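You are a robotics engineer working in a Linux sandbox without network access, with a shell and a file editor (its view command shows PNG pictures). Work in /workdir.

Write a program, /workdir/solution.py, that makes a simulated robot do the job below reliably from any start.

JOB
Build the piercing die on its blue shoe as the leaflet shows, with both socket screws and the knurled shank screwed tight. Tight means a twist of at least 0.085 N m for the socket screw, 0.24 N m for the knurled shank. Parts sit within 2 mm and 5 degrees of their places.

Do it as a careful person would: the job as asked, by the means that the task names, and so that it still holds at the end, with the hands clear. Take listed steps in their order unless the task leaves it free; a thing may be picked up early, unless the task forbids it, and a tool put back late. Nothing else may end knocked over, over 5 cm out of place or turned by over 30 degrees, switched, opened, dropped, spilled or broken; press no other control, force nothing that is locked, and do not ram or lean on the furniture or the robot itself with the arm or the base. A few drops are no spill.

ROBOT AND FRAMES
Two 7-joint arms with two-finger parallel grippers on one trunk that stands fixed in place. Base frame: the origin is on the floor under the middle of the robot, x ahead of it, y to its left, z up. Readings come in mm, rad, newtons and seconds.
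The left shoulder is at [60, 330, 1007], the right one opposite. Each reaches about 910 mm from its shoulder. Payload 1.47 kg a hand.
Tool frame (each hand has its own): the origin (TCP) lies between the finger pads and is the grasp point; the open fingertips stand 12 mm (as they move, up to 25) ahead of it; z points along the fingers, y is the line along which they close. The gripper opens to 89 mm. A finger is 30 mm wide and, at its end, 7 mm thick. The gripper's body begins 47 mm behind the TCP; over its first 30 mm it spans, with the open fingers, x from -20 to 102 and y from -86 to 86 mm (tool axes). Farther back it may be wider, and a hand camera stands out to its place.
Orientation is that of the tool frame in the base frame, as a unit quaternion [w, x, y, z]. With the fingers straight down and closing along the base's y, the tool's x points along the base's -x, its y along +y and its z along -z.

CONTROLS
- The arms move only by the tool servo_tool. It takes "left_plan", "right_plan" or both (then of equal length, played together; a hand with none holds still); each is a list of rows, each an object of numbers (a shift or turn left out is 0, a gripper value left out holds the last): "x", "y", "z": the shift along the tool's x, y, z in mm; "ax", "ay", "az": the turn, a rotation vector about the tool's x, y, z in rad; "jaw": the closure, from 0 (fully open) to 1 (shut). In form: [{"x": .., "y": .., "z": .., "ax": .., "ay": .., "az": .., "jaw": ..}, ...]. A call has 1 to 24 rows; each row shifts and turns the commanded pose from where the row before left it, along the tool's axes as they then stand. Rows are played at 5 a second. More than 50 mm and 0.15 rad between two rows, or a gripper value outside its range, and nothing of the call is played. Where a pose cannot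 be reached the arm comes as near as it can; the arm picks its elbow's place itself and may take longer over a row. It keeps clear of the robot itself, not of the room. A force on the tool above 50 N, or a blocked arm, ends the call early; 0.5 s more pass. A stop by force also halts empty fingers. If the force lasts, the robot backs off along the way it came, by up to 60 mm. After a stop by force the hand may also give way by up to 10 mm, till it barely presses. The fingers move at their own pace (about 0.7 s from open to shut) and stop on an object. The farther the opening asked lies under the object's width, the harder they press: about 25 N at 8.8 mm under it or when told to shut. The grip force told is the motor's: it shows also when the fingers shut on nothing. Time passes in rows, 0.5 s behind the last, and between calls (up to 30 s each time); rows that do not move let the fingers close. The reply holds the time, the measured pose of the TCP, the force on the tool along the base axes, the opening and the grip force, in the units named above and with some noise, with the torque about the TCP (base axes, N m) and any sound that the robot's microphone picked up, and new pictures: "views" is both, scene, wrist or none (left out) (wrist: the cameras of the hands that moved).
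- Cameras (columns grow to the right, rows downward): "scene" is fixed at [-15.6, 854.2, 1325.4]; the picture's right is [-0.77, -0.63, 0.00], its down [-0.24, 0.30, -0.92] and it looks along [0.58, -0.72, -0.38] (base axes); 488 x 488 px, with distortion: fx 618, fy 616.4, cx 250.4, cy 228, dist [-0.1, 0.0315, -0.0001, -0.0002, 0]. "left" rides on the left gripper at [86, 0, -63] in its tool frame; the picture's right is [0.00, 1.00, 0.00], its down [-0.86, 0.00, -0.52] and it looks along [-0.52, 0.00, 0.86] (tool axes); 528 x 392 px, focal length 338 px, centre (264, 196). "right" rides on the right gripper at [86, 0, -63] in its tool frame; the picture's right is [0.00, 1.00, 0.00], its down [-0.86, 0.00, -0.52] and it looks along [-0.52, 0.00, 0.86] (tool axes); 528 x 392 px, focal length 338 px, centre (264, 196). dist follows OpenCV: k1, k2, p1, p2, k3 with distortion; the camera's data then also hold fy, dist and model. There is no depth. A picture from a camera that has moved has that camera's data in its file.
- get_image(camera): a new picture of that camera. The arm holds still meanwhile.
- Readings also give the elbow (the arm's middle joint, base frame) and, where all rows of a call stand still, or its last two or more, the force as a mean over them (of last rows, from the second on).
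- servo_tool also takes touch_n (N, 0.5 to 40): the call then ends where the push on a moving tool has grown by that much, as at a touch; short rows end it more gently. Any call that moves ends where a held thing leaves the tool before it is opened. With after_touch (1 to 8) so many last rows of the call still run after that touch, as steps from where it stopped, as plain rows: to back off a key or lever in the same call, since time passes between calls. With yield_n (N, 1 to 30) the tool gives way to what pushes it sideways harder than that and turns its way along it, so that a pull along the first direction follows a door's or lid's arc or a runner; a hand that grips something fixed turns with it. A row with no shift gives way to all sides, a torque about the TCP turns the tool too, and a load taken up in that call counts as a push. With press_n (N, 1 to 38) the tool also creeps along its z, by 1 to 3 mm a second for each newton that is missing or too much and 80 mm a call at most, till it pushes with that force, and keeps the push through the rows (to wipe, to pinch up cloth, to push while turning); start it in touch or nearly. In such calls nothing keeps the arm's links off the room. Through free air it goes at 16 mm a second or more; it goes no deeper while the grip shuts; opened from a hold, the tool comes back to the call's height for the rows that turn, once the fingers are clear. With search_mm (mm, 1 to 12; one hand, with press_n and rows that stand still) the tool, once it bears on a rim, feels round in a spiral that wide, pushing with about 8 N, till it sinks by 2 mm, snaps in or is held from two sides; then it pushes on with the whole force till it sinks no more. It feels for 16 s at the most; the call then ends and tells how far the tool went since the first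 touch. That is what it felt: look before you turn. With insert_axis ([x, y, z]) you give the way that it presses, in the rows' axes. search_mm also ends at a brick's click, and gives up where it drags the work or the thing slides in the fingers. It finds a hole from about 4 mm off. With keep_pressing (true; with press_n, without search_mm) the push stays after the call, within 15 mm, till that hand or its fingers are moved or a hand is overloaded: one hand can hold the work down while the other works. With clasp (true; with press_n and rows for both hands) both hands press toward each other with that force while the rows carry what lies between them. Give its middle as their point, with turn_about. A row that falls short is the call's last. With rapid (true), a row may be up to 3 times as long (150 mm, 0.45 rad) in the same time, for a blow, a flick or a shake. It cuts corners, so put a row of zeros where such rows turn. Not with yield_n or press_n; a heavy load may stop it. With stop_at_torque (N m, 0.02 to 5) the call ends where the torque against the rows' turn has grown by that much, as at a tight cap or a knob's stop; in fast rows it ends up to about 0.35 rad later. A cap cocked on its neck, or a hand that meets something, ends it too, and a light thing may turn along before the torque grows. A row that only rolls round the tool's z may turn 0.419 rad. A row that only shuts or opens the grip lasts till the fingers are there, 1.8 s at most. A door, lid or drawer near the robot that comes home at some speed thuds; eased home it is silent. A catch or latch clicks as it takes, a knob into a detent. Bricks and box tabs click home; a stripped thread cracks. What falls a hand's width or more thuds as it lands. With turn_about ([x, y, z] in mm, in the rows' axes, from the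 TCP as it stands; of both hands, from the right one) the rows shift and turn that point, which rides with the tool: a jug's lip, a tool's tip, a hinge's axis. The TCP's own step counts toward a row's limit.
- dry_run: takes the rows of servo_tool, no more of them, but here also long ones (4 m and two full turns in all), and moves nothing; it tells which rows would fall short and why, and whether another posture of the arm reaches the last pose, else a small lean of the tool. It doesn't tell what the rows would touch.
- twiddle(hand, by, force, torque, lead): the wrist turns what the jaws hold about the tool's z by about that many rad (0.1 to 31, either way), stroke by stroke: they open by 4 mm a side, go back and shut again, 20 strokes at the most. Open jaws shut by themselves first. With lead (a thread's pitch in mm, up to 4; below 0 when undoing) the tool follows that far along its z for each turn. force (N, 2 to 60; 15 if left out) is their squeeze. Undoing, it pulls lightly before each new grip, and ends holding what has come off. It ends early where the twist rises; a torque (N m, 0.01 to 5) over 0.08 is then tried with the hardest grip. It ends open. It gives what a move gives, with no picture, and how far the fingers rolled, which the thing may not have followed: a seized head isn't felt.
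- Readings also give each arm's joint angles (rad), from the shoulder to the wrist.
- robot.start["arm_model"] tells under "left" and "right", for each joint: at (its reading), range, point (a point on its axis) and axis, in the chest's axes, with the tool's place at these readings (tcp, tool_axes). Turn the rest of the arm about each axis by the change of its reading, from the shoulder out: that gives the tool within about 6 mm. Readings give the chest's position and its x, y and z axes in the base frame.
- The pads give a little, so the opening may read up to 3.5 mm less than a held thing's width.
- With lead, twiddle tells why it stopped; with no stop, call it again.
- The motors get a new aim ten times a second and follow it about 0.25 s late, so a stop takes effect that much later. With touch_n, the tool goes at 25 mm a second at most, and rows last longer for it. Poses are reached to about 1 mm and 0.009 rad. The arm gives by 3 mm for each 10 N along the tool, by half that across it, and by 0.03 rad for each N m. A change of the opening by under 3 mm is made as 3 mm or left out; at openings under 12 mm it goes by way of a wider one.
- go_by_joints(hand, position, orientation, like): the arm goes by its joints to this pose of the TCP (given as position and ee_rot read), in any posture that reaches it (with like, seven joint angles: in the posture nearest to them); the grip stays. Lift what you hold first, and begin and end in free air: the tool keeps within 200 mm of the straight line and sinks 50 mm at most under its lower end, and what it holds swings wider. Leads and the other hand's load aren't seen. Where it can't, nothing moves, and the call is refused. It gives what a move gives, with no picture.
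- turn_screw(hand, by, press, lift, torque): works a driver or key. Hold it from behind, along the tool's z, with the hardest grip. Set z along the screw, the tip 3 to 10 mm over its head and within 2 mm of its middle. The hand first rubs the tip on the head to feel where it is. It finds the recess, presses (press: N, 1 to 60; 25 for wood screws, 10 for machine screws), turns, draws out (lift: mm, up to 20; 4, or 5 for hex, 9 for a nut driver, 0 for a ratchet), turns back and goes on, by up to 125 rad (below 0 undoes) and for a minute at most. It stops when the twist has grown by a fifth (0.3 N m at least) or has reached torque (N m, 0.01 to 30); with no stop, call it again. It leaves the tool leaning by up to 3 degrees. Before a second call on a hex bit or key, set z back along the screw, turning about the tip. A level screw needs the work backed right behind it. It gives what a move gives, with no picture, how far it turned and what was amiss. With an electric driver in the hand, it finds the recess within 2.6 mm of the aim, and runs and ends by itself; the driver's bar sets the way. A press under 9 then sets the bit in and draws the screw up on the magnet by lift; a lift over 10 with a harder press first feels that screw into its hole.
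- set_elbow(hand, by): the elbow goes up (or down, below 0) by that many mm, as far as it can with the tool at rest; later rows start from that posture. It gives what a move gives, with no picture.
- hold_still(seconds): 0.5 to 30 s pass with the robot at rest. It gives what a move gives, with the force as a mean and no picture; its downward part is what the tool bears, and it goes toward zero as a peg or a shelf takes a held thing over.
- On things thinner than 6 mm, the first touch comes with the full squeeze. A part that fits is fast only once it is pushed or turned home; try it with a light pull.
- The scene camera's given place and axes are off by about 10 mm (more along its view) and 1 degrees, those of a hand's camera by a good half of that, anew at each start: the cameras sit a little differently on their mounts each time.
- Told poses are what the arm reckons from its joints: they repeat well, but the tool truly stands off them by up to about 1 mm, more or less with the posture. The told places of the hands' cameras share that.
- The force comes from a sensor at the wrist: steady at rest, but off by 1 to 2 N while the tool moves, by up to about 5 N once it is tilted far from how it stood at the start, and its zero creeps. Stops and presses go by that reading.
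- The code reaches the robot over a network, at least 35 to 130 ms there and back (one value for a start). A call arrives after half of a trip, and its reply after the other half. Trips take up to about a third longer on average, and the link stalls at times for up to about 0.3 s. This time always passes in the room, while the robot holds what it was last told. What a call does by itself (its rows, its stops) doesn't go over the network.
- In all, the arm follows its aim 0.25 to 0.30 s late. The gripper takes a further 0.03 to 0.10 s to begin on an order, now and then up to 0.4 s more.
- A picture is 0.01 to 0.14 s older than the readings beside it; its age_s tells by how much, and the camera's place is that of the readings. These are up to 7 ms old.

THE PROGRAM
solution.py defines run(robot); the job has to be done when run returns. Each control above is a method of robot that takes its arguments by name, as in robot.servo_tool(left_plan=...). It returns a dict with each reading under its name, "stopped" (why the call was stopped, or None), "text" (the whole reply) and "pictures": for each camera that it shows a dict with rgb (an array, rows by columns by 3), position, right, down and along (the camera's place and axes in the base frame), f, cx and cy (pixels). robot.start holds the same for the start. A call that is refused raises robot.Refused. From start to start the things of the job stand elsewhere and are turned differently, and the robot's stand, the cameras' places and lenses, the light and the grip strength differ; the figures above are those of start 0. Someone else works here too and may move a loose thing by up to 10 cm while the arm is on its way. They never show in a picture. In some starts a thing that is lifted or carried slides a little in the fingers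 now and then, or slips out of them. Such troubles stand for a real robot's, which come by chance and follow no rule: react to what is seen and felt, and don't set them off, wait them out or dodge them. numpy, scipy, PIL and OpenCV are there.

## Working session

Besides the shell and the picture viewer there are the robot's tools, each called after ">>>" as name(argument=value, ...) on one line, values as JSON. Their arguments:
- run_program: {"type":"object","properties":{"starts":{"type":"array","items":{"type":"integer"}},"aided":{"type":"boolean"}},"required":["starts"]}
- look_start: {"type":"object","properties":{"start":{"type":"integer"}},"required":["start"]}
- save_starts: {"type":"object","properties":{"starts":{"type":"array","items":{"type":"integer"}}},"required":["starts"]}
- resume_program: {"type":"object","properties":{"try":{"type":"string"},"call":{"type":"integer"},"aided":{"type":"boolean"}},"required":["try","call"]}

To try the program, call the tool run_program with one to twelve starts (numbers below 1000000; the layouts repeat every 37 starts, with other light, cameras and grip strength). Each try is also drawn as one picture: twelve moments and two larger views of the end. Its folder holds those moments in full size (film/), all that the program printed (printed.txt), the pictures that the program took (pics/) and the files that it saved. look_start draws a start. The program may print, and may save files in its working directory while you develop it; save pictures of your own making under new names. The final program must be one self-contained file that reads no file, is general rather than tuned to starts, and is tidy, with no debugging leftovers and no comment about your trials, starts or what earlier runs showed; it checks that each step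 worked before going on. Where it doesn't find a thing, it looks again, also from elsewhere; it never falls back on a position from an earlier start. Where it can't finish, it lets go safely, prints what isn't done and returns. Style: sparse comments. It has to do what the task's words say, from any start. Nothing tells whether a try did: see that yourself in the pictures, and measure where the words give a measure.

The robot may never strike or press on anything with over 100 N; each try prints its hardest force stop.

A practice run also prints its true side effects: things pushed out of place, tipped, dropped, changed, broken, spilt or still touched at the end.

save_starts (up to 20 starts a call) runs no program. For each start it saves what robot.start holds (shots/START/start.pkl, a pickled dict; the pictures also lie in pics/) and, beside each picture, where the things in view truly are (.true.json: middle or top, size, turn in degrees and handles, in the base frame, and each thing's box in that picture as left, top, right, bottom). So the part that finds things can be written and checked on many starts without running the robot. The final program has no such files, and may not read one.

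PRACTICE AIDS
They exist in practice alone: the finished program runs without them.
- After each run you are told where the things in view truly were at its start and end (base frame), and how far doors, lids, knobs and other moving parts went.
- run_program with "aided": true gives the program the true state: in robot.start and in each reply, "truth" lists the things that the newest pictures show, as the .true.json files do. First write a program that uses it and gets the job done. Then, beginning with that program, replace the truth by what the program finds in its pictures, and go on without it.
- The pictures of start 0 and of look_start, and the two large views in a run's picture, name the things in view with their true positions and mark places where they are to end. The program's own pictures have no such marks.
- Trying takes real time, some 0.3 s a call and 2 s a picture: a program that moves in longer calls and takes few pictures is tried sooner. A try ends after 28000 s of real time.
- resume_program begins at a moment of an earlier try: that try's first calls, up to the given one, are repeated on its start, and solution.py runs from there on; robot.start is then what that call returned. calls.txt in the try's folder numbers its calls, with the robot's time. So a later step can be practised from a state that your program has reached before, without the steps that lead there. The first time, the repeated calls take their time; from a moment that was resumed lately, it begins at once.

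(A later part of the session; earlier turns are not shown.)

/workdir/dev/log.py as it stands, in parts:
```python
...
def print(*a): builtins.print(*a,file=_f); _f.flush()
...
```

```bash
cd /workdir && cat dev/src/50_job.py dev/hooks.py dev/build.sh dev/core.py dev/show.py dev/lay.py
```

```text
# ---------------------------------------------------------------- the job

class Grip:
    """How a kind of part is taken and put: its width between the fingers, how deep the fingers go
    below its top, the tilts to choose from, and the height over its seat at which it enters."""

    def __init__(self, width, depth, tilts, entry):
        self.width, self.depth, self.tilts, self.entry = width, depth, tilts, entry


GRIPS = {
    "dowel": Grip(8, 21, (25, 32, 40), 16),
    "die block": Grip(48, 12.5, (10, 18, 25, 32), 29),
    "bush": Grip(16, 7.5, (8, 14, 20, 28), 15),
    "stripper": Grip(48, 10, (10, 18, 25, 32), 14),
    "screw": Grip(10, 10, (12, 20, 28, 35), 30),
    "pillar": Grip(18, 40, (25, 32, 40), 16),
    "spring": Grip(26.5, 26, (25, 32, 18), 84),
    "punch plate": Grip(46, 8.5, (20, 26, 32), 34),
    "punch": Grip(14, 9, (12, 20, 28, 35), 38),
    "backing plate": Grip(46, 6.8, (12, 20, 26, 32), 24),
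    "shank": Grip(25, 26, (25, 32), 15),
    "key": Grip(16, 19, (35, 42), 46),
}


def grasp_pose(part, R, depth, width):
    """The TCP's place at which the pads meet the part's upright axis and end `depth` below its top."""
    tip = fingertip(width)
    tilt = math.acos(-R[2, 2])
    p = part.top - R @ [-min(9.0, 28 * tilt), 0, tip]
    p[2] = part.top[2] - depth - (R @ [-12.5, 0, tip - 2.5])[2] + 2.5
    return p


class Job(Bench):
    def seat(self, kind, u, v, z):
        return Part(kind, self.shoe.at(u, v, z), self.shoe.R)

    def merit(self, arm, p, R, width, points):
        """Rates a pose by its room and its spare reach, also at the height of travel."""
        reach = min(arm.spare_reach(p, R), arm.spare_reach([p[0], p[1], max(p[2] + 30, self.z + 185)], R) + 4)
        if reach < 3:
            return reach - 20
        return min(reach / 2, arm.clearance(p, R, width, points), 10)

    def headings(self, arm, part):
        radial = bearing(part.p - arm.shoulder)
        if part.shape.slabs:
            return [h for h in (radial + wrap(part.yaw + k - radial) for k in (0, 180)) if abs(h - radial) < 125]
        return [radial + d for d in range(-105, 106, 15)]

    def best_heading(self, arm, part, tilt, depth, opening, points):
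        radial = bearing(part.p - arm.shoulder)
        options = []
        for heading in self.headings(arm, part):
            R = pointing(heading, tilt)
            p = grasp_pose(part, R, depth, GRIPS[part.kind].width)
            options.append((self.merit(arm, p, R, opening, points) - abs(heading - radial) / 100, heading))
        return max(options)

    def plan(self, part, seat):
        """The arm, tilt and headings that take the part and put it on its seat with the most room."""
        grip = GRIPS[part.kind]
        points = self.cloud(part)
        options = []
        for arm in (self.left, self.right):
            for k, tilt in enumerate(grip.tilts):
                take, take_heading = self.best_heading(arm, part, tilt, grip.depth, grip.width + 12, points)
                put, put_heading = self.best_heading(arm, seat, tilt, min(grip.depth, 2 + self.free_depth(seat)),
                                                     grip.width + 7, self.taller(seat, points))
                merit = min(take, put) + 0.1 * (take + put) - 0.4 * k + 0.3 * (not arm.parked)
                options.append((merit, arm, tilt, take_heading, put_heading))
        best = max(options, key=lambda option: option[0])
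        log("plan", part.kind, round(best[0], 1), best[1].side, *best[2:])
        if best[0] < 0:
            raise Trouble(f"there is no room to take the {part.kind}")
        return best[1:]

    def floor(self, seat):
        """The height of the surface that the fingers come down toward at a seat."""
        if seat.shape.slabs:
            return seat.p[2]
        return max(part.top[2] for part in [self.shoe, *self.built]
                   if part.shape.slabs and part.contains(np.array([*seat.p[:2], part.middle[2]]), 3))

    def free_depth(self, seat):
        return seat.top[2] - self.floor(seat) - 3

    def taller(self, seat, points):
        return points[points[:, 2] > self.floor(seat) + 0.5]

    def take(self, arm, part, heading, tilt):
        grip = GRIPS[part.kind]
        R = pointing(heading, tilt)
        p = grasp_pose(part, R, grip.depth, grip.width)
        self.travel(arm, p + UP * (grip.depth + (40 if part.shape.slabs else 22)), R, max(grip.width + 22, 34), True)
        view = arm.view()
        seen = part
        for reaches in ((9, 6, 4), (3, 2, 1.5, 1.5)):
            seen = fit(seen, [view], FLAT if part.shape.slabs else UPRIGHT, reaches, self.things(part))
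        log("seen", part.kind, seen.p - part.p, round(seen.yaw - part.yaw, 2), "score", round(seen.score, 2), view, seen)
        if seen.score < 0.35:
            raise Trouble(f"the {part.kind} is not where it was")
        R = pointing(heading + wrap(seen.yaw - part.yaw), tilt)
        p = grasp_pose(seen, R, grip.depth, grip.width)
        arm.go(grip.width + 12, (p + UP * (grip.depth + 3), R), settle=0)
        if not arm.follow((p, R), step=8, touch_n=7):
            raise Trouble(f"the fingers met something beside the {part.kind}")
        arm.go(0, {}, free=False)
        log("shut", arm.width, arm.read("grasp_force"), arm.read("ft_force"))
        if abs(arm.width - grip.width) > 2.5:
            raise Trouble(f"the {part.kind} is not between the fingers")
        arm.hold(seen)
        arm.held.p[1] = 0
        arm.held.R = R.T @ seen.R if not seen.shape.slabs else rot(rotvec(R.T @ seen.R))
        self.loose = [other for other in self.loose if other is not part]
        arm.go((arm.p + UP * 25, arm.R), step=9, settle=0)

    def pose_for(self, arm, seat, heading):
        """The tool's pose that puts the held part on the seat."""
        if seat.shape.slabs:
            options = [seat.R @ spin(k) @ arm.held.R.T for k in (0, 180)]
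        else:
            options = [spin(k) @ arm.held.R.T for k in range(0, 360, 3)]
        R = min(options, key=lambda R: abs(wrap(bearing(np.cross(R[:, 1], -UP)) - heading)))
        return seat.p - R @ arm.held.p, R

    def look_at_die(self, arm, seat):
        """The seat as this hand's camera sees it from here."""
        view = arm.view()
        hidden = [arm.load()] if arm.held else []
        shoe = fit(self.shoe, [view], [2, 2, 1, 0, 0, 0.01], (5, 3, 2, 1.5, 1.5), hidden + self.loose, riders=self.built)
        turn = shoe.R @ self.shoe.R.T
        found = seat.moved(shoe.p + turn @ (seat.p - self.shoe.p), turn @ seat.R)
        log("die", found.p - seat.p, round(shoe.yaw - self.shoe.yaw, 2), "score", round(shoe.score, 2))
        return found

    def put(self, arm, seat, heading):
        grip = GRIPS[seat.kind]
        p, R = self.pose_for(arm, seat, heading)
        self.travel(arm, p + UP * (grip.entry + 22), R, look=True)
        view = arm.view()
        load = arm.load()
        tool = arm.pose()[1]
        inhand = fit(load, [view], [2, 0.5, 2, 0, 0.05, 0], axes=tool)
        log("inhand", tool.T @ (inhand.top - load.top), tool.T @ (inhand.p - load.p), round(inhand.score, 2), view, inhand, *self.things())
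        seat = self.look_at_die(arm, seat)
        p, R = self.pose_for(arm, seat, heading)
        arm.approach(p + UP * (grip.entry + 3), R, arm.held.p)
        log("above", arm.load().p - seat.p)
        early = max(0.0, grip.depth - self.free_depth(seat) - 1.5)
        goal = arm.p - UP * (grip.entry + 3 - (early if early else -3))
        done = arm.follow((goal, arm.R), step=5, touch_n=14, free=False)
        log("down", done, "early", round(early, 1), arm.load().p - seat.p, arm.read("ft_force"), arm.reply["stopped"])
        if not done and arm.load().p[2] - seat.p[2] > early + 4:
            arm.follow({}, {}, press_n=20, search_mm=4, insert_axis=floats(-arm.R[2]), settle=0)
            log("search", arm.load().p - seat.p, arm.read("ft_force"), arm.reply["text"])
        arm.go(grip.width + 7, {}, free=False)
        arm.held = None
        arm.go((arm.p + UP * (grip.depth + 15), arm.R), step=15, settle=0)
        arm.go(max(grip.width + 22, 40), look=True)
        seat2 = self.look_at_die(arm, seat)
        view = arm.view()
        seen = fit(seat2, [view], [0.2, 0.2, 4, 0, 0, 0], (8, 5, 3, 2, 1.5), self.things())
        log("seated", seen.p - seat2.p, round(seen.score, 2), view, seen)

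    def install(self, kind, u, v, z):
        seat = self.seat(kind, u, v, z)
        parts = [part for part in self.loose if part.kind == kind]
        if not parts:
            raise Trouble(f"no {kind} was found")
        part = parts[0]
        arm, tilt, take_heading, put_heading = self.plan(part, seat)
        self.take(arm, part, take_heading, tilt)
        self.put(arm, seat, put_heading)
        self.built.append(seat)

    def build(self):
        self.survey()
        log("survey", [(p.kind, p.p.round(1).tolist(), round(p.yaw, 1), round(p.score, 2)) for p in self.things()])
        for s in (-1, 1):
            self.install("dowel", 46 * s, 12 * s, 6)
        self.install("die block", 0, 0, 22)
        for s in (-1, 1):
            self.install("bush", 19 * s, 0, 22)
        self.install("stripper", 0, 0, 37)
        for s in (-1, 1):
            self.install("screw", 46 * s, -12 * s, 24)
        for s in (-1, 1):
            self.install("pillar", 85 * s, 0, 6)
        for s in (-1, 1):
            self.install("spring", 85 * s, 0, 22)


def run(robot):
    job = Job(robot)
    try:
        job.build()
    except Trouble as trouble:
        print("Not done:", trouble)


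# ---- development hooks
import pickle as _pickle, time as _time, traceback as _tb
np.set_printoptions(precision=2, suppress=True, linewidth=200)
_L = open("log.txt", "w")
_REC = []
_STATE = {"t": 0, "n": 0, "truth": {}}
def log(*a):
    txt = [x for x in a if not isinstance(x, (View, Part))]
    views = [x for x in a if isinstance(x, View)]
    tag = ""
    if views:
        v = views[0]
        _REC.append(dict(tag=" ".join(str(x) for x in txt[:2])[:24], rgb=v.rgb, focal=v.focal, centre=v.centre, tool_R=v.tool_R, tcp=v.tcp, width=v.width, mount=v.mount.copy(),
                         parts=[(x.kind, x.p.copy(), x.R.copy()) for x in a if isinstance(x, Part)]))
        tag = "#%d" % (len(_REC) - 1)
    print("%4d %5.0f" % (_STATE["n"], _STATE["t"]), *[round(float(x), 2) if isinstance(x, float) else x for x in txt], tag, file=_L, flush=True)
class _Spy:
    def __init__(s, r): s._r = r; s.start = r.start; s.Refused = r.Refused
    def __getattr__(s, k):
        f = getattr(s._r, k)
        def g(**kw):
            r = f(**kw); _STATE["n"] += 1
            if "t" in r: _STATE["t"] = r["t"]
            if r.get("truth") is not None: _STATE["truth"] = r["truth"]
            ex = [l for l in r.get("text", "").split("\n") if l and not l.startswith(("t:", "left_", "right_", "chest", "truth")) and "joints allow" not in l and "picture" not in l[:30]]
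            if ex and k != "get_image": log("  *", k, " | ".join(ex)[:420])
            return r
        return g
_run = run
def run(robot):
    t0 = _time.time()
    try:
        _run(_Spy(robot))
    except Exception:
        log(_tb.format_exc()); print(_tb.format_exc()[-600:])
    log("end real", _time.time() - t0, "cpu", _time.process_time())
    _pickle.dump(_REC, open("rec.pkl", "wb"))
#!/bin/bash
cd /workdir/dev; cat src/*.py $@ hooks.py > ../solution.py; python3 -m py_compile ../solution.py; rm -rf ../__pycache__
import glob,pickle,sys,os
_d=os.path.dirname(os.path.abspath(__file__))
for _f in sorted(glob.glob(_d+'/src/*.py')): exec(compile(open(_f).read(),_f,'exec'))
from mont import mont
np.set_printoptions(precision=2,suppress=True,linewidth=170)
def draw(view,parts,scale=3,box=None,gamma=0.7,others=()):
    im=cv2.resize((255*(view.rgb/255)**gamma).astype('u1'),None,fx=scale,fy=scale,interpolation=cv2.INTER_CUBIC)
    for part in parts:
        e=visible_edges(part,view,[o for o in others if o is not part])
        for q in view.project(e[:,:3]@part.R.T+part.p):
            cv2.circle(im,tuple(np.round(((q+0.5)*scale-0.5)*4).astype(int)),4,(255,0,0),-1,cv2.LINE_AA,2)
    if box is not None:
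        c=np.clip(view.project(box[0]),[box[1],box[2]],[528-box[1],392-box[2]]).astype(int)
        im=im[(c[1]-box[2])*scale:(c[1]+box[2])*scale,(c[0]-box[1])*scale:(c[0]+box[1])*scale]
    return im
def log(*a): pass
def recs(run):
    out=[]
    for r in pickle.load(open(f'/workdir/runs/{run}/rec.pkl','rb')):
        v=View.__new__(View); v.__dict__.update({k:r[k] for k in('rgb','focal','centre','tool_R','tcp','width','mount')})
        v.image=cv2.GaussianBlur(16*np.sqrt(v.rgb.astype(np.float32)+6),(0,0),0.6)
        out.append((r['tag'],v,[Part(*p) for p in r['parts']]))
    return out
from core import *
R=recs(sys.argv[1]); idx=eval(sys.argv[2]) if sys.argv[2]!='all' else range(len(R))
cols=int(sys.argv[3]); hw=int(sys.argv[4]); hh=int(sys.argv[5]); sc=int(sys.argv[6])
mont([draw(R[i][1],R[i][2],sc,((R[i][2][0].middle if R[i][2] else R[i][1].tcp),hw,hh),others=R[i][2]) for i in idx],cols,'/workdir/pics/a.png',1,[f'{i} {R[i][0]}' for i in idx])
import json,glob,numpy as np,pickle
def things(s):
    T={}
    for f in glob.glob(f'/workdir/shots/{s}/pics/*.true.json'):
        for t in json.load(open(f))['things']:
            T[(t['name'],tuple(t['centre']))]=t
    D={}
    for k,t in T.items(): D.setdefault(k[0],[]).append(t['centre'][:2]+[t['yaw']])
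    return D
def racks(D):
    out={}
    P=np.array(D['guide pillar']); a=np.radians(P[0,2]); v=np.array([-np.sin(a),np.cos(a)])
    out['L']=list(P[:,:2].mean(0)-30*v)+[P[0,2]]
    P=np.array(D['piercing punch']); a=np.radians(P[0,2]); u=np.array([np.cos(a),np.sin(a)]); v=np.array([-np.sin(a),np.cos(a)])
    out['R']=list(P[:,:2].mean(0)+30*v+22.5*u)+[P[0,2]]
    return out
if __name__=='__main__':
    import cv2
    ims=[]
    for s in range(37):
        D=things(s); K=racks(D)
        im=np.full((460//2*1+10,800//2,3),255,'u1')
        def px(x,y): return (int((380-y)/2),int((960-x)/2))
        def box(c,l,w,col):
            a=np.radians(c[2]); u=np.array([np.cos(a),np.sin(a)]); v=np.array([-u[1],u[0]])
            cv2.polylines(im,[np.array([px(*(np.array(c[:2])+i*l/2*u+j*w/2*v)) for i,j in((1,1),(1,-1),(-1,-1),(-1,1))])],True,col,1,cv2.LINE_AA)
        box([710,-50,-90],230,100,(0,0,255)); box(K['L'],135,100,(200,120,0)); box(K['R'],135,100,(200,120,0))
        box(D['punch plate'][0],210,46,(120,120,120)); box(D['backing plate'][0],210,46,(0,0,0))
        box(D['die block'][0],116,48,(120,120,120)); box(D['stripper bridge'][0],116,48,(200,180,0))
        a=np.radians(K['R'][2]); u=np.array([np.cos(a),np.sin(a)]); v=np.array([-u[1],u[0]])
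        box(list(np.array(K['R'][:2])-30*u+30*v)+[K['R'][2]],58,16,(255,0,0))
        for n,r,c in(('guide pillar',9,(90,90,90)),('die spring',13,(0,160,0)),('die bush',8,(0,0,0)),('steel dowel',4,(90,90,90)),('piercing punch',7,(200,180,0)),('socket screw',5,(0,0,0))):
            for p in D.get(n,[]): cv2.circle(im,px(*p[:2]),int(r/2+.5),c,-1,cv2.LINE_AA)
        cv2.putText(im,str(s),(3,15),0,0.5,(0,0,0)); im[-1]=0; im[:,-1]=0
        ims.append(im)
    from mont import mont
    mont(ims,5,'/workdir/pics/a.png')
```

```bash
cd /workdir && cut -c1-260 runs/009_start0/log.txt; ls runs/009_start0 runs/009_start0/film | head -40
```

```text
  18    53 survey [('shoe', [709.9, -49.8, 739.2], -90.0, 0.0), ('rack', [718.1, -277.8, 739.2], -90.6, 0.96), ('rack', [726.8, 200.2, 739.2], -82.5, 0.91), ('punch', [688.6, -232.5, 745.2], -90.6, 0.0), ('punch', [688.1, -277.5, 745.2], -90.6, 0.0), ('screw',
  18    53 plan dowel 9.5 left 25 -8.04 -27.62 
  19    70 seen dowel [0.1  0.06 0.  ] 0.0 score 0.77 #0
  22    75 shut 8.0 25.6 [-0.7  0.3 -0.4] 
  24    81 inhand [-0.4   0.15  0.02] [-0.26  0.15  0.08] 0.73 #1
  24    81 die [0.11 0.24 0.18] -0.01 score 0.95 
  28    85 above [-1.05  0.37 18.62] 
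  29    87 down True early 0.0 [ 0.15 -0.08 -0.17] [-0.6 -0.1  2.9] None 
  32    91 die [-0.   -0.13  0.01] 0.02 score 0.91 
  32    91 seated [-0.05 -0.09 -0.68] 0.66 #2
  32    91 plan dowel 8.8 left 32 -26.86 -32.75 
  33    95 seen dowel [ 0.28 -0.17  0.  ] 0.0 score 0.65 #3
  36   100 shut 8.0 24.5 [-1.   0.4 -0.1] 
  38   106 inhand [-0.27  0.11  0.11] [0.07 0.11 0.32] 0.73 #4
  38   106 die [ 0.06  0.1  -0.47] -0.03 score 0.88 
  39   107 above [ 0.06  0.04 19.37] 
  40   109 down True early 0.0 [ 0.46 -0.19  0.68] [-3.3  1.4  3.4] None 
  43   113 die [ 0.17 -0.2   0.08] -0.04 score 0.91 
  43   113 seated [0.02 0.03 0.1 ] 0.73 #5
  43   113 plan die block 10.4 right 25 93.34 89.98 
  45   122 seen die block [ 0.35 -0.39  0.  ] 0.05 score 0.86 #6
  48   128 shut 48.0 25.0 [-1.  -1.3  3.9] 
  50   134 inhand [-0.18 -0.01 -0.01] [-0.21 -0.01 -0.03] 0.88 #7
  50   134 die [ 0.1  -0.15  0.3 ] 0.0 score 0.97 
  51   135 above [ 0.09 -0.33 32.29] 
  52   137 down True early 0.0 [ 0.57 -0.27 -0.41] [-0.1 -0.5 -0.7] None 
  55   142 die [ 0.15 -0.11  0.24] 0.05 score 0.72 
  55   142 seated [ 0.1  -0.14 -0.74] 0.9 #8
  55   142 plan bush 11.4 left 14 -33.97 -44.03 
  57   150 seen bush [0.16 0.28 0.  ] 0.0 score 0.67 #9
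  60   154 shut 16.0 25.5 [-0.1  0.3  0.3] 
  62   159 inhand [-0.08  0.06  0.9 ] [-0.85  0.06  0.69] 0.75 #10
  62   159 die [0.12 0.05 0.14] 0.04 score 0.82 
  63   160 above [ 0.32 -0.13 18.76] 
  64   161 down True early 8.9 [ 0.22 -0.43  8.96] [-0.4 -0.3  0.4] None 
  67   165 die [-0.14 -0.07  0.04] 0.05 score 0.78 
  67   165 seated [-0.1  -0.11 -0.8 ] 0.48 #11
  67   165 plan bush 8.4 left 20 -95.23 -61.53 
  68   169 seen bush [0.32 0.43 0.  ] 0.0 score 0.74 #12
  71   173 shut 15.5 25.1 [-0.1 -0.1  0.6] 
  73   178 inhand [-0.28  0.09  1.58] [-0.42  0.09  1.53] 0.76 #13
  73   178 die [-0.1  -0.29 -0.63] -0.06 score 0.83 
  75   181 above [ 0.25 -0.09 18.13] 
  76   182 down True early 9.6 [0.35 0.81 9.63] [-0.3 -0.4  0.4] None 
  79   186 die [ 0.07  0.05 -0.29] -0.09 score 0.76 
  79   186 seated [-0.07 -0.03  0.02] 0.66 #14
  79   186 plan stripper 10.6 right 18 -78.7 89.98 
  81   193 seen stripper [0.18 0.61 0.  ] -0.09 score 0.83 #15
  84   197 shut 48.0 24.9 [-1.3 -0.2  0.7] 
  87   206 inhand [ 0.12  0.02 -0.12] [-0.11  0.02 -0.2 ] 0.73 #16
  87   206 die [ 0.04 -0.26  0.17] 0.01 score 0.95 
  91   211 above [-0.03 -0.26 16.83] 
  92   212 down True early 0.0 [ 0.57  0.11 -0.07] [0.8 0.3 1.5] None 
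  95   217 die [ 0.23 -0.2   0.15] 0.05 score 0.42 
  95   217 seated [0.06 0.08 0.09] 0.84 #17
  95   217 plan screw 12.1 right 12 0.69 11.23 
  96   222 seen screw [-0.44 -0.12  0.  ] 0.0 score 0.77 #18
  99   227 shut 9.5 24.7 [-0.5  0.2  0. ] 
 101   233 inhand [-0.86 -0.   -0.66] [-0.61 -0.   -0.61] 0.62 #19
 101   233 die [ 0.01 -0.25  0.45] 0.02 score 0.96 
 105   237 above [-0.38 -0.4  33.15] 
 106   239 down True early 0.0 [ 0.03 -0.89 -2.45] [0.  0.  1.2] None 
 109   243 die [-0.12 -0.21  0.5 ] -0.01 score 0.89 
 109   243 seated [-0.01  0.15 -3.84] 0.76 #20
 109   243 plan screw 11.6 right 20 30.57 5.16 
 110   248 seen screw [ 0.1  -0.23  0.  ] 0.0 score 0.68 #21
 113   252 shut 10.0 24.8 [-0.3  0.1  0.8] 
 115   257 inhand [-0.17  0.01 -0.47] [-0.31  0.01 -0.53] 0.69 #22
 115   257 die [-0.1  -0.34  0.33] -0.0 score 0.81 
 119   262 above [-0.24  0.48 33.37] 
 120   264 down True early 0.0 [ 0.47  0.39 -2.23] [-0.3  0.3  0.3] None 
 123   268 die [-0.04 -0.2   0.13] 0.0 score 0.8 
 123   268 seated [ 0.01  0.12 -3.7 ] 0.72 #23
 123   268 plan pillar 12.0 left 25 -7.11 -24.4 
 125   274 seen pillar [-0.24 -0.06  0.  ] 0.0 score 0.71 #24
 128   280 shut 17.5 24.7 [-1.   0.1  0. ] 
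 130   285 inhand [-0.34 -0.39  0.02] [ 0.76 -0.39  0.52] 0.59 #25
 130   285 die [ 0.04 -0.24 -0.03] -0.05 score 0.76 
 132   287 above [-0.14  0.21 18.63] 
 133   289 down True early 0.0 [0.93 0.21 1.14] [-2.2  0.6  4.3] None 
 136   294 die [ 0.27 -0.17  0.14] -0.07 score 0.69 
 136   294 seated [ 0.07  0.35 -0.72] 0.57 #26
 136   294 plan pillar 12.2 left 25 -13.27 -35.57 
 137   297 seen pillar [-0.12  0.22  0.  ] 0.0 score 0.71 #27
 140   303 shut 18.0 24.9 [-1.  -0.1  0. ] 
 142   305   * servo_tool stopped in row 4 (left hand): the held thing left the tool; the commanded pose is now the measured one 
 142   305 end real 1264.35 cpu 24.04 
runs/009_start0:
calls.txt
film
film.png
log.txt
pics
printed.txt
rec.pkl
solution.py

runs/009_start0/film:
00_0s.png
01_20s.png
02_41s.png
03_70s.png
04_87s.png
05_107s.png
06_137s.png
07_162s.png
08_193s.png
09_228s.png
10_271s.png
11_305s.png
```

View /workdir/start0/pics/000_scene.png

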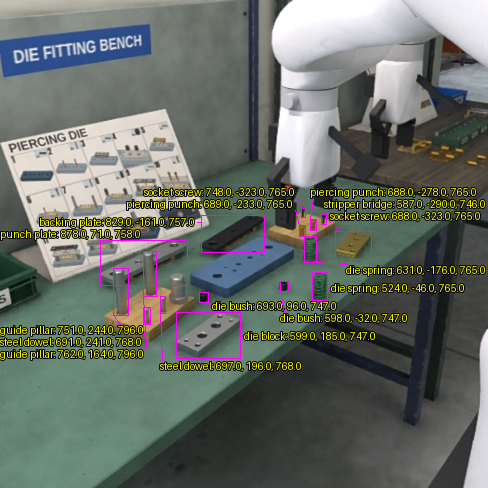

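View /workdir/runs/009_start0/film.png

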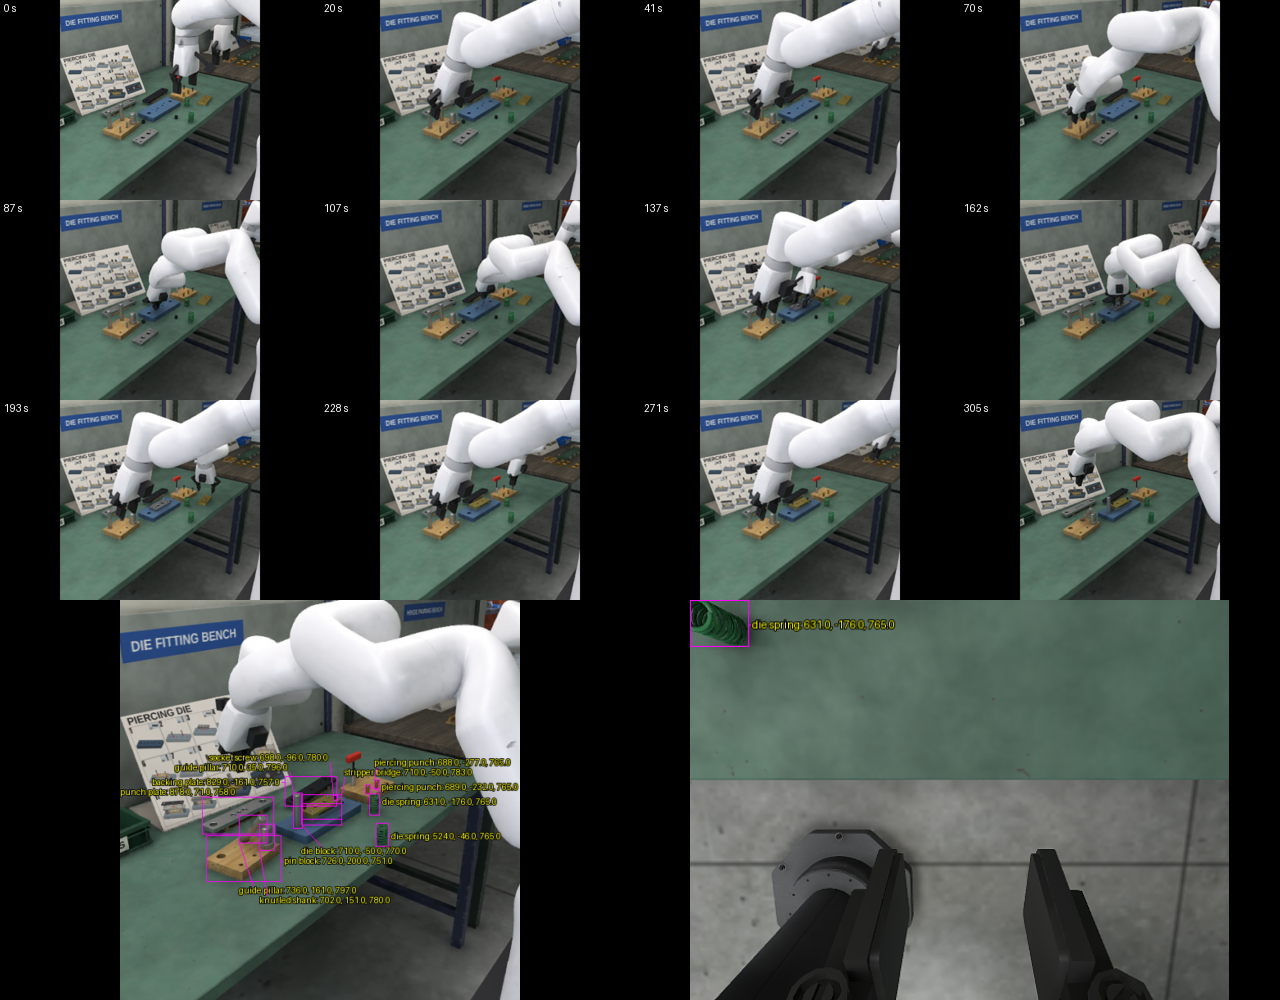

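```bash
cd /workdir && for s in 1 2 3; do echo == $s; grep -v -E " die \[|above" runs/009_start$s/log.txt | cut -c1-210 | tail -n +2 | (if [ $s = 3 ]; then cat; else tail -12; fi); done; cat runs/009_start0/printed.txt | tail -30 | cut -c1-300
```

```text
== 1
  75   169 seated [-0.04 -0.07  0.19] 0.55 #11
  75   169 plan bush 10.7 right 14 -2.77 96.99 
  77   176 seen bush [ 0.3  -0.44  0.  ] 0.0 score 0.73 #12
  80   180 shut 16.0 27.1 [ 0.4 -0.4  0.4] 
  82   187 inhand [-1.62  0.04  1.69] [-1.03  0.04  1.83] 0.86 #13
  84   189 down True early 8.7 [ 0.1  -0.25  9.61] [ 0.7 -0.3  1.9] None 
  87   193 seated [-0.08 -0.   -2.73] 0.76 #14
  87   193 plan stripper 11.0 right 18 -69.39 90.24 
  89   200 seen stripper [0.37 1.   0.  ] 0.12 score 0.97 #15
  92   204 shut 47.9 27.2 [-0.6 -0.6  2.9] 
  94   207   * servo_tool stopped in row 5 (right hand): the held thing left the tool; the commanded pose is now the measured one 
  94   207 end real 841.23 cpu 23.17 
== 2
  51   132 inhand [0.29 0.03 0.65] [0.22 0.03 0.61] 0.87 #7
  53   135 down True early 0.0 [0.54 0.19 0.4 ] [ 1.3 -0.3 -0.2] None 
  56   140 seated [-0.11  0.23 -0.27] 0.86 #8
  56   140 plan bush 11.4 left 14 -32.87 -44.07 
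  58   148 seen bush [0.24 0.63 0.  ] 0.0 score 0.72 #9
  61   152 shut 16.0 27.9 [0.3 0.3 1. ] 
  63   156 inhand [0.12 0.11 0.65] [-0.68  0.11  0.42] 0.73 #10
  68   161 down True early 8.3 [ 0.68 -0.03 13.6 ] [-1.7  0.9  5.7] None 
  71   165 seated [-0.07 -0.07 -0.59] 0.66 #11
  71   165 plan bush 10.7 right 14 72.97 96.89 
  73   173 seen bush [-1.02  2.1   0.  ] 0.0 score 0.01 #12
  73   173 end real 729.82 cpu 24.46 
== 3
  18    52 plan dowel 9.3 left 25 -8.24 -27.59 
  19    71 seen dowel [0.45 0.18 0.  ] 0.0 score 0.69 #0
  22    75 shut 8.0 28.4 [-0.8 -0.6  0.2] 
  24    81 inhand [-0.21  0.   -0.14] [-0.41  0.   -0.23] 0.47 #1
  26    84 down True early 0.0 [ 0.45 -0.46 -0.6 ] [-1.5 -0.1  2.6] None 
  29    88 seated [ 0.08  0.24 -0.46] 0.67 #2
  29    88 plan dowel 8.9 left 25 -57.14 -32.71 
  30    92 seen dowel [0.12 0.43 0.  ] 0.0 score 0.75 #3
  33    97 shut 8.0 28.3 [-0.4  0.9 -0.3] 
  35   103 inhand [0.24 0.02 0.43] [0.16 0.02 0.39] 0.53 #4
  40   109   * servo_tool stopped in row 6 (left hand): the force on the tool changed by as much as was asked; the commanded pose now lies on the row's line, as far along as the tool got 
  40   109 down False early 0.0 [ 0.91 -0.94 13.02] [-0.5  0.2 -0.7] stopped in row 6 (left hand): the force on the tool changed by as much as was asked; the commanded pose now lies on the row's line, as far al
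  41   114   * servo_tool the left tool went since the first touch: [-1.3, 1.0, -7.8] | stopped in row 2 (left hand): it sank and bears again, or is held from two sides; the commanded pose is now the measured o
  41   114 search [ 0.34 -0.3  -1.31] [-0.6 -0.5 -0.1] t: 113.7
left_position: [719.0, -93.7, 796.7]
left_ee_rot: [0.065, 0.93, -0.287, 0.221]
left_ft_force: [-0.6, -0.5, -0.1]
left_mean force: [-2.78, 1.49, 7.08]
left_torque: [-0.01, -0.06, 0.09]
left_width: 8.0
left_grasp_force: 27.9
left_joint angles: [0.464, 1.04, 0.166, 1.133, -0.223, 0.52, 0.086]
left_elbow: [306.1, 196.9, 1111.0]
right_position: [479.9, -390.0, 1000.4]
right_ee_rot: [0.0, 0.985, 0.0, 0.173]
right_ft_force: [0.0, 0.1, -0.2]
right_mean force: [0.12, 0.11, -0.31]
right_torque: [-0.02, -0.01, -0.01]
right_width: 88.8
right_grasp_force: 0.0
right_joint angles: [0.065, -0.424, -0.211, 2.464, -0.056, 0.749, -0.108]
right_elbow: [-13.0, -345.9, 1295.1]
left joints allow a turn about the tool's z of: [3.491, -3.491]
the left tool went since the first touch: [-1.3, 1.0, -7.8]
chest position: [0.2, -0.1, 1007.1]
chest axes: [[1.0, 0.0, 0.0], [0.0, 1.0, 0.0], [0.0, 0.0, 1.0]]
stopped in row 2 (left hand): it sank and bears again, or is held from two sides; the commanded pose is now the measured one 
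  44   118 seated [ 0.04  0.12 -0.76] 0.58 #5
  44   118 plan die block 10.8 right 18 105.5 90.08 
  46   127 seen die block [-0.72  1.14  0.  ] -0.15 score 0.87 #6
  49   133 shut 48.0 28.4 [0.  0.1 0.1] 
  51   138 inhand [-0.71 -0.01  0.43] [-0.89 -0.01  0.36] 0.87 #7
  53   142 down True early 0.0 [0.48 0.91 0.37] [ 0.1 -0.5 -0.6] None 
  56   148 seated [-0.14 -0.07  0.06] 0.91 #8
  56   148 plan bush 11.4 left 14 -41.54 -44.0 
  58   156 seen bush [-0.31  0.15  0.  ] 0.0 score 0.81 #9
  61   160 shut 16.0 27.8 [-0.2 -0.3 -0.3] 
  63   165 inhand [-0.88 -0.05  1.37] [-0.92 -0.05  1.36] 0.67 #10
  68   171 down True early 8.3 [ 2.09 -0.98 13.84] [-1.5  0.9  5.7] None 
  71   175 seated [-0.    0.02  3.15] 0.22 #11
  71   175 plan bush 10.8 right 14 13.35 96.93 
  73   183 seen bush [-0.54  0.55  0.  ] 0.0 score 0.84 #12
  76   188 shut 16.0 28.0 [-0.3 -0.1 -0.3] 
  78   194 inhand [-1.02  0.08  1.19] [-1.21  0.08  1.14] 0.81 #13
  82   198 down True early 9.8 [-0.41  0.14  9.96] [ 0.2 -0.6  0.8] None 
  85   202 seated [-0.04 -0.02  1.77] 0.73 #14
  85   202 plan stripper 11.0 right 18 79.93 90.08 
  86   206 seen stripper [-0.12  0.05  0.  ] -0.04 score 0.93 #15
  89   210 shut 48.0 27.6 [-0.1 -0.5 -0.3] 
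  91   216 inhand [-0.93  0.18  3.16] [-1.18  0.18  3.08] 0.69 #16
  93   219   * servo_tool stopped in row 5 (right hand): the force on the tool changed by as much as was asked; the commanded pose now lies on the row's line, as far along as the tool got 
  93   219 down False early 0.0 [1.2  0.38 9.62] [-0.8 -0.7 -2.3] stopped in row 5 (right hand): the force on the tool changed by as much as was asked; the commanded pose now lies on the row's line, as far alon
  94   236   * servo_tool the right tool went since the first touch: [-1.5, -0.2, -0.8] 
  94   236 search [0.44 0.7  8.71] [-6.9 -7.   7. ] t: 235.9
left_position: [480.3, 390.1, 1000.4]
left_ee_rot: [0.001, 0.985, -0.003, 0.173]
left_ft_force: [-0.6, -0.7, -0.3]
left_mean force: [-0.77, -0.66, -0.16]
left_torque: [0.07, -0.11, 0.08]
left_width: 39.5
left_grasp_force: 0.1
left_joint angles: [-0.176, -0.412, 0.01, 2.463, 0.094, 0.752, -0.23]
left_elbow: [-8.1, 317.0, 1297.0]
right_position: [709.6, -47.4, 811.5]
right_ee_rot: [-0.108, 0.711, 0.683, 0.128]
right_ft_force: [-6.9, -7.0, 7.0]
right_mean force: [0.71, -0.87, 4.16]
right_torque: [-0.09, 0.11, 0.31]
right_width: 48.0
right_grasp_force: 27.8
right_joint angles: [0.016, 0.974, 0.508, 1.201, -0.134, 0.897, -1.164]
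right_elbow: [328.0, -299.9, 1134.0]
right joints allow a turn about the tool's z of: [4.538, -2.094]
the right tool went since the first touch: [-1.5, -0.2, -0.8]
chest position: [-0.1, -0.2, 1007.1]
chest axes: [[1.0, 0.0, 0.0003], [0.0, 1.0, 0.0001], [-0.0003, -0.0001, 1.0]] 
  97   241 seated [-0.04 -0.07  5.55] 0.38 #17
  97   241 plan screw 12.1 right 12 -2.21 11.27 
  98   246 seen screw [ 0.09 -0.06  0.  ] 0.0 score 0.72 #18
 101   250 shut 9.5 27.9 [-0.1  0.2  0.1] 
 103   256 inhand [-0.93  0.14 -0.92] [-0.88  0.14 -0.9 ] 0.8 #19
 108   263   * servo_tool stopped in row 7 (right hand): the force on the tool changed by as much as was asked; the commanded pose now lies on the row's line, as far along as the tool got 
 108   263 down False early 0.0 [ 5.03  1.97 27.54] [ 0.3 -0.1  1.8] stopped in row 7 (right hand): the force on the tool changed by as much as was asked; the commanded pose now lies on the row's line, as far a
 109   280   * servo_tool the right tool went since the first touch: [-2.9, -3.6, -7.1] 
 109   280 search [ 3.16 -1.06 19.75] [1.6 1.  7.9] t: 280.0
left_position: [480.4, 390.2, 1000.2]
left_ee_rot: [0.001, 0.985, -0.003, 0.173]
left_ft_force: [-0.2, -0.5, 0.3]
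left_mean force: [-0.19, -0.52, 0.31]
left_torque: [0.06, -0.01, 0.06]
left_width: 39.5
left_grasp_force: 0.0
left_joint angles: [-0.176, -0.412, 0.01, 2.463, 0.094, 0.752, -0.23]
left_elbow: [-8.1, 317.0, 1297.0]
right_position: [723.7, -5.0, 838.0]
right_ee_rot: [-0.017, 0.989, 0.087, 0.121]
right_ft_force: [1.6, 1.0, 7.9]
right_mean force: [1.15, 0.52, 7.2]
right_torque: [0.09, -0.04, 0.0]
right_width: 9.5
right_grasp_force: 27.5
right_joint angles: [0.387, 0.932, 0.14, 1.098, -0.213, 0.888, 0.398]
right_elbow: [304.1, -223.0, 1139.9]
right joints allow a turn about the tool's z of: [2.967, -3.665]
the right tool went since the first touch: [-2.9, -3.6, -7.1]
chest position: [0.1, -0.1, 1007.1]
chest axes: [[1.0, 0.0, 0.0002], [0.0, 1.0, 0.0], [-0.0002, 0.0, 1.0]] 
 112   284 seated [ 0.01 -0.01 -2.24] 0.21 #20
 112   284 plan screw 11.6 right 20 27.43 5.19 
 113   288 seen screw [ 0.02 -0.06  0.  ] 0.0 score 0.81 #21
 116   294 shut 9.5 27.5 [-0.2  0.  -0.3] 
 118   300 inhand [ 0.02 -0.04 -0.3 ] [ 0.04 -0.04 -0.29] 0.72 #22
 120   303 down True early 0.0 [ 0.49  0.77 -0.12] [-0.6 -0.4  2.7] None 
 123   307 seated [ 0.03 -0.16 -2.55] 0.81 #23
 123   307 plan pillar 12.0 left 25 -6.87 -24.36 
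 125   314 seen pillar [-0.05  0.01  0.  ] 0.0 score 0.75 #24
 128   320 shut 18.0 28.2 [-0.5  0.3  0.2] 
 130   325 inhand [-0.27 -0.25 -0.07] [-0.17 -0.25 -0.02] 0.75 #25
 135   331 down True early 0.0 [ 0.56 -0.42 -0.24] [-1.2  0.3  1.9] None 
 138   336 seated [ 0.08  0.34 -1.8 ] 0.61 #26
 138   336 plan pillar 12.3 left 25 -13.15 -35.53 
 139   339 seen pillar [-0.1   0.06  0.  ] 0.0 score 0.7 #27
 142   345 shut 18.0 27.6 [-0.5 -0.7  0.4] 
 144   351 inhand [-0.23 -0.17 -0.15] [-0.15 -0.17 -0.11] 0.77 #28
 147   355 down True early 0.0 [ 0.41 -0.69  0.25] [-0.5 -0.8  1.4] None 
 150   360 seated [-0.04  0.02 -1.58] 0.7 #29
 150   360 plan spring 1.3 left 25 -27.24 -24.36 
 151   364 seen spring [-0.23 -0.43  0.  ] 0.0 score 0.92 #30
 154   369 shut 26.8 28.0 [-0.4 -0.8  0.2] 
 156   373 inhand [-0.17  0.03  0.07] [-0.12  0.03  0.09] 0.84 #31
 159   380 down True early 0.0 [ 0.6   0.   -0.51] [-0.3 -0.8  1.9] None 
 162   384 seated [ 0.09  0.14 -6.76] 0.66 #32
 162   384 plan spring 1.3 left 25 -39.92 -35.53 
 163   387 seen spring [-0.53 -0.08  0.  ] 0.0 score 0.87 #33
 166   392 shut 26.5 27.5 [-0.7 -0.2 -0.4] 
 168   397 inhand [-0.21  0.06 -0.01] [-0.31  0.06 -0.06] 0.9 #34
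 172   405 down True early 0.0 [ 0.37  0.42 -0.77] [-0.5 -0.1  1.5] None 
 175   409 seated [0.04 0.18 4.51] 0.44 #35
 175   409 end real 1776.31 cpu 25.73 
Not done: the left arm was stopped on its way
```

```bash
cd /workdir && ls -l --time-style=full-iso runs/009_start*/{solution.py,log.txt,film.png} runs/008_start0/{solution.py,film.png} runs/007_start5/{solution.py,film.png} dev/src/50_job.py solution.py; tail -5 runs/009_start0/calls.txt | cut -c1-400; tail -4 runs/009_start1/calls.txt | cut -c1-400; python3 - <<'E'
import cv2,numpy as np
a=cv2.imread('runs/009_start0/film/11_305s.png'); b=cv2.imread(sorted(__import__('glob').glob('runs/009_start1/film/*'))[-1])
print(a.shape)
c=np.hstack([cv2.resize(x[150:400,60:400],None,fx=2,fy=2,interpolation=cv2.INTER_CUBIC) for x in (a,b)])
cv2.imwrite('pics/a.png',c)
E
```

```text
-rw-r--r-- 1 agent agent    9563 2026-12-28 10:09:27.759028399 +0000 dev/src/50_job.py
-rw-r--r-- 1 agent agent  966696 1970-01-01 00:00:00.000000000 +0000 runs/007_start5/film.png
-rw-r--r-- 1 agent agent    7322 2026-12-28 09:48:49.730216625 +0000 runs/007_start5/solution.py
-rw-r--r-- 1 agent agent 1154123 1970-01-01 00:00:00.000000000 +0000 runs/008_start0/film.png
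-rw-r--r-- 1 agent agent    6572 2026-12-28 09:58:01.706662551 +0000 runs/008_start0/solution.py
-rw-r--r-- 1 agent agent 1110535 1970-01-01 00:00:00.000000000 +0000 runs/009_start0/film.png
-rw-r--r-- 1 agent agent    5704 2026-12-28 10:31:38.490968637 +0000 runs/009_start0/log.txt
-rw-r--r-- 1 agent agent   44406 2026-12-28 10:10:33.158689379 +0000 runs/009_start0/solution.py
-rw-r--r-- 1 agent agent 1190462 1970-01-01 00:00:00.000000000 +0000 runs/009_start1/film.png
-rw-r--r-- 1 agent agent    3797 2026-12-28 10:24:34.886987660 +0000 runs/009_start1/log.txt
-rw-r--r-- 1 agent agent   44406 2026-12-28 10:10:32.418183905 +0000 runs/009_start1/solution.py
-rw-r--r-- 1 agent agent 1006128 1970-01-01 00:00:00.000000000 +0000 runs/009_start2/film.png
-rw-r--r-- 1 agent agent    4733 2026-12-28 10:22:46.494992528 +0000 runs/009_start2/log.txt
-rw-r--r-- 1 agent agent   44406 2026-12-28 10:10:35.772065431 +0000 runs/009_start2/solution.py
-rw-r--r-- 1 agent agent 1095840 1970-01-01 00:00:00.000000000 +0000 runs/009_start3/film.png
-rw-r--r-- 1 agent agent   11330 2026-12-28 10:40:11.490945599 +0000 runs/009_start3/log.txt
-rw-r--r-- 1 agent agent   44406 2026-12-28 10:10:34.276403715 +0000 runs/009_start3/solution.py
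-rw-r--r-- 1 agent agent   44406 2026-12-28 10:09:27.776194771 +0000 solution.py
138 298.5 s servo_tool
139 301.1 s servo_tool
140 302.8 s servo_tool
141 304.0 s servo_tool
142 305.4 s servo_tool
91 202.6 s servo_tool
92 204.0 s servo_tool
93 205.2 s servo_tool
94 206.7 s servo_tool
(400, 640, 3)
```

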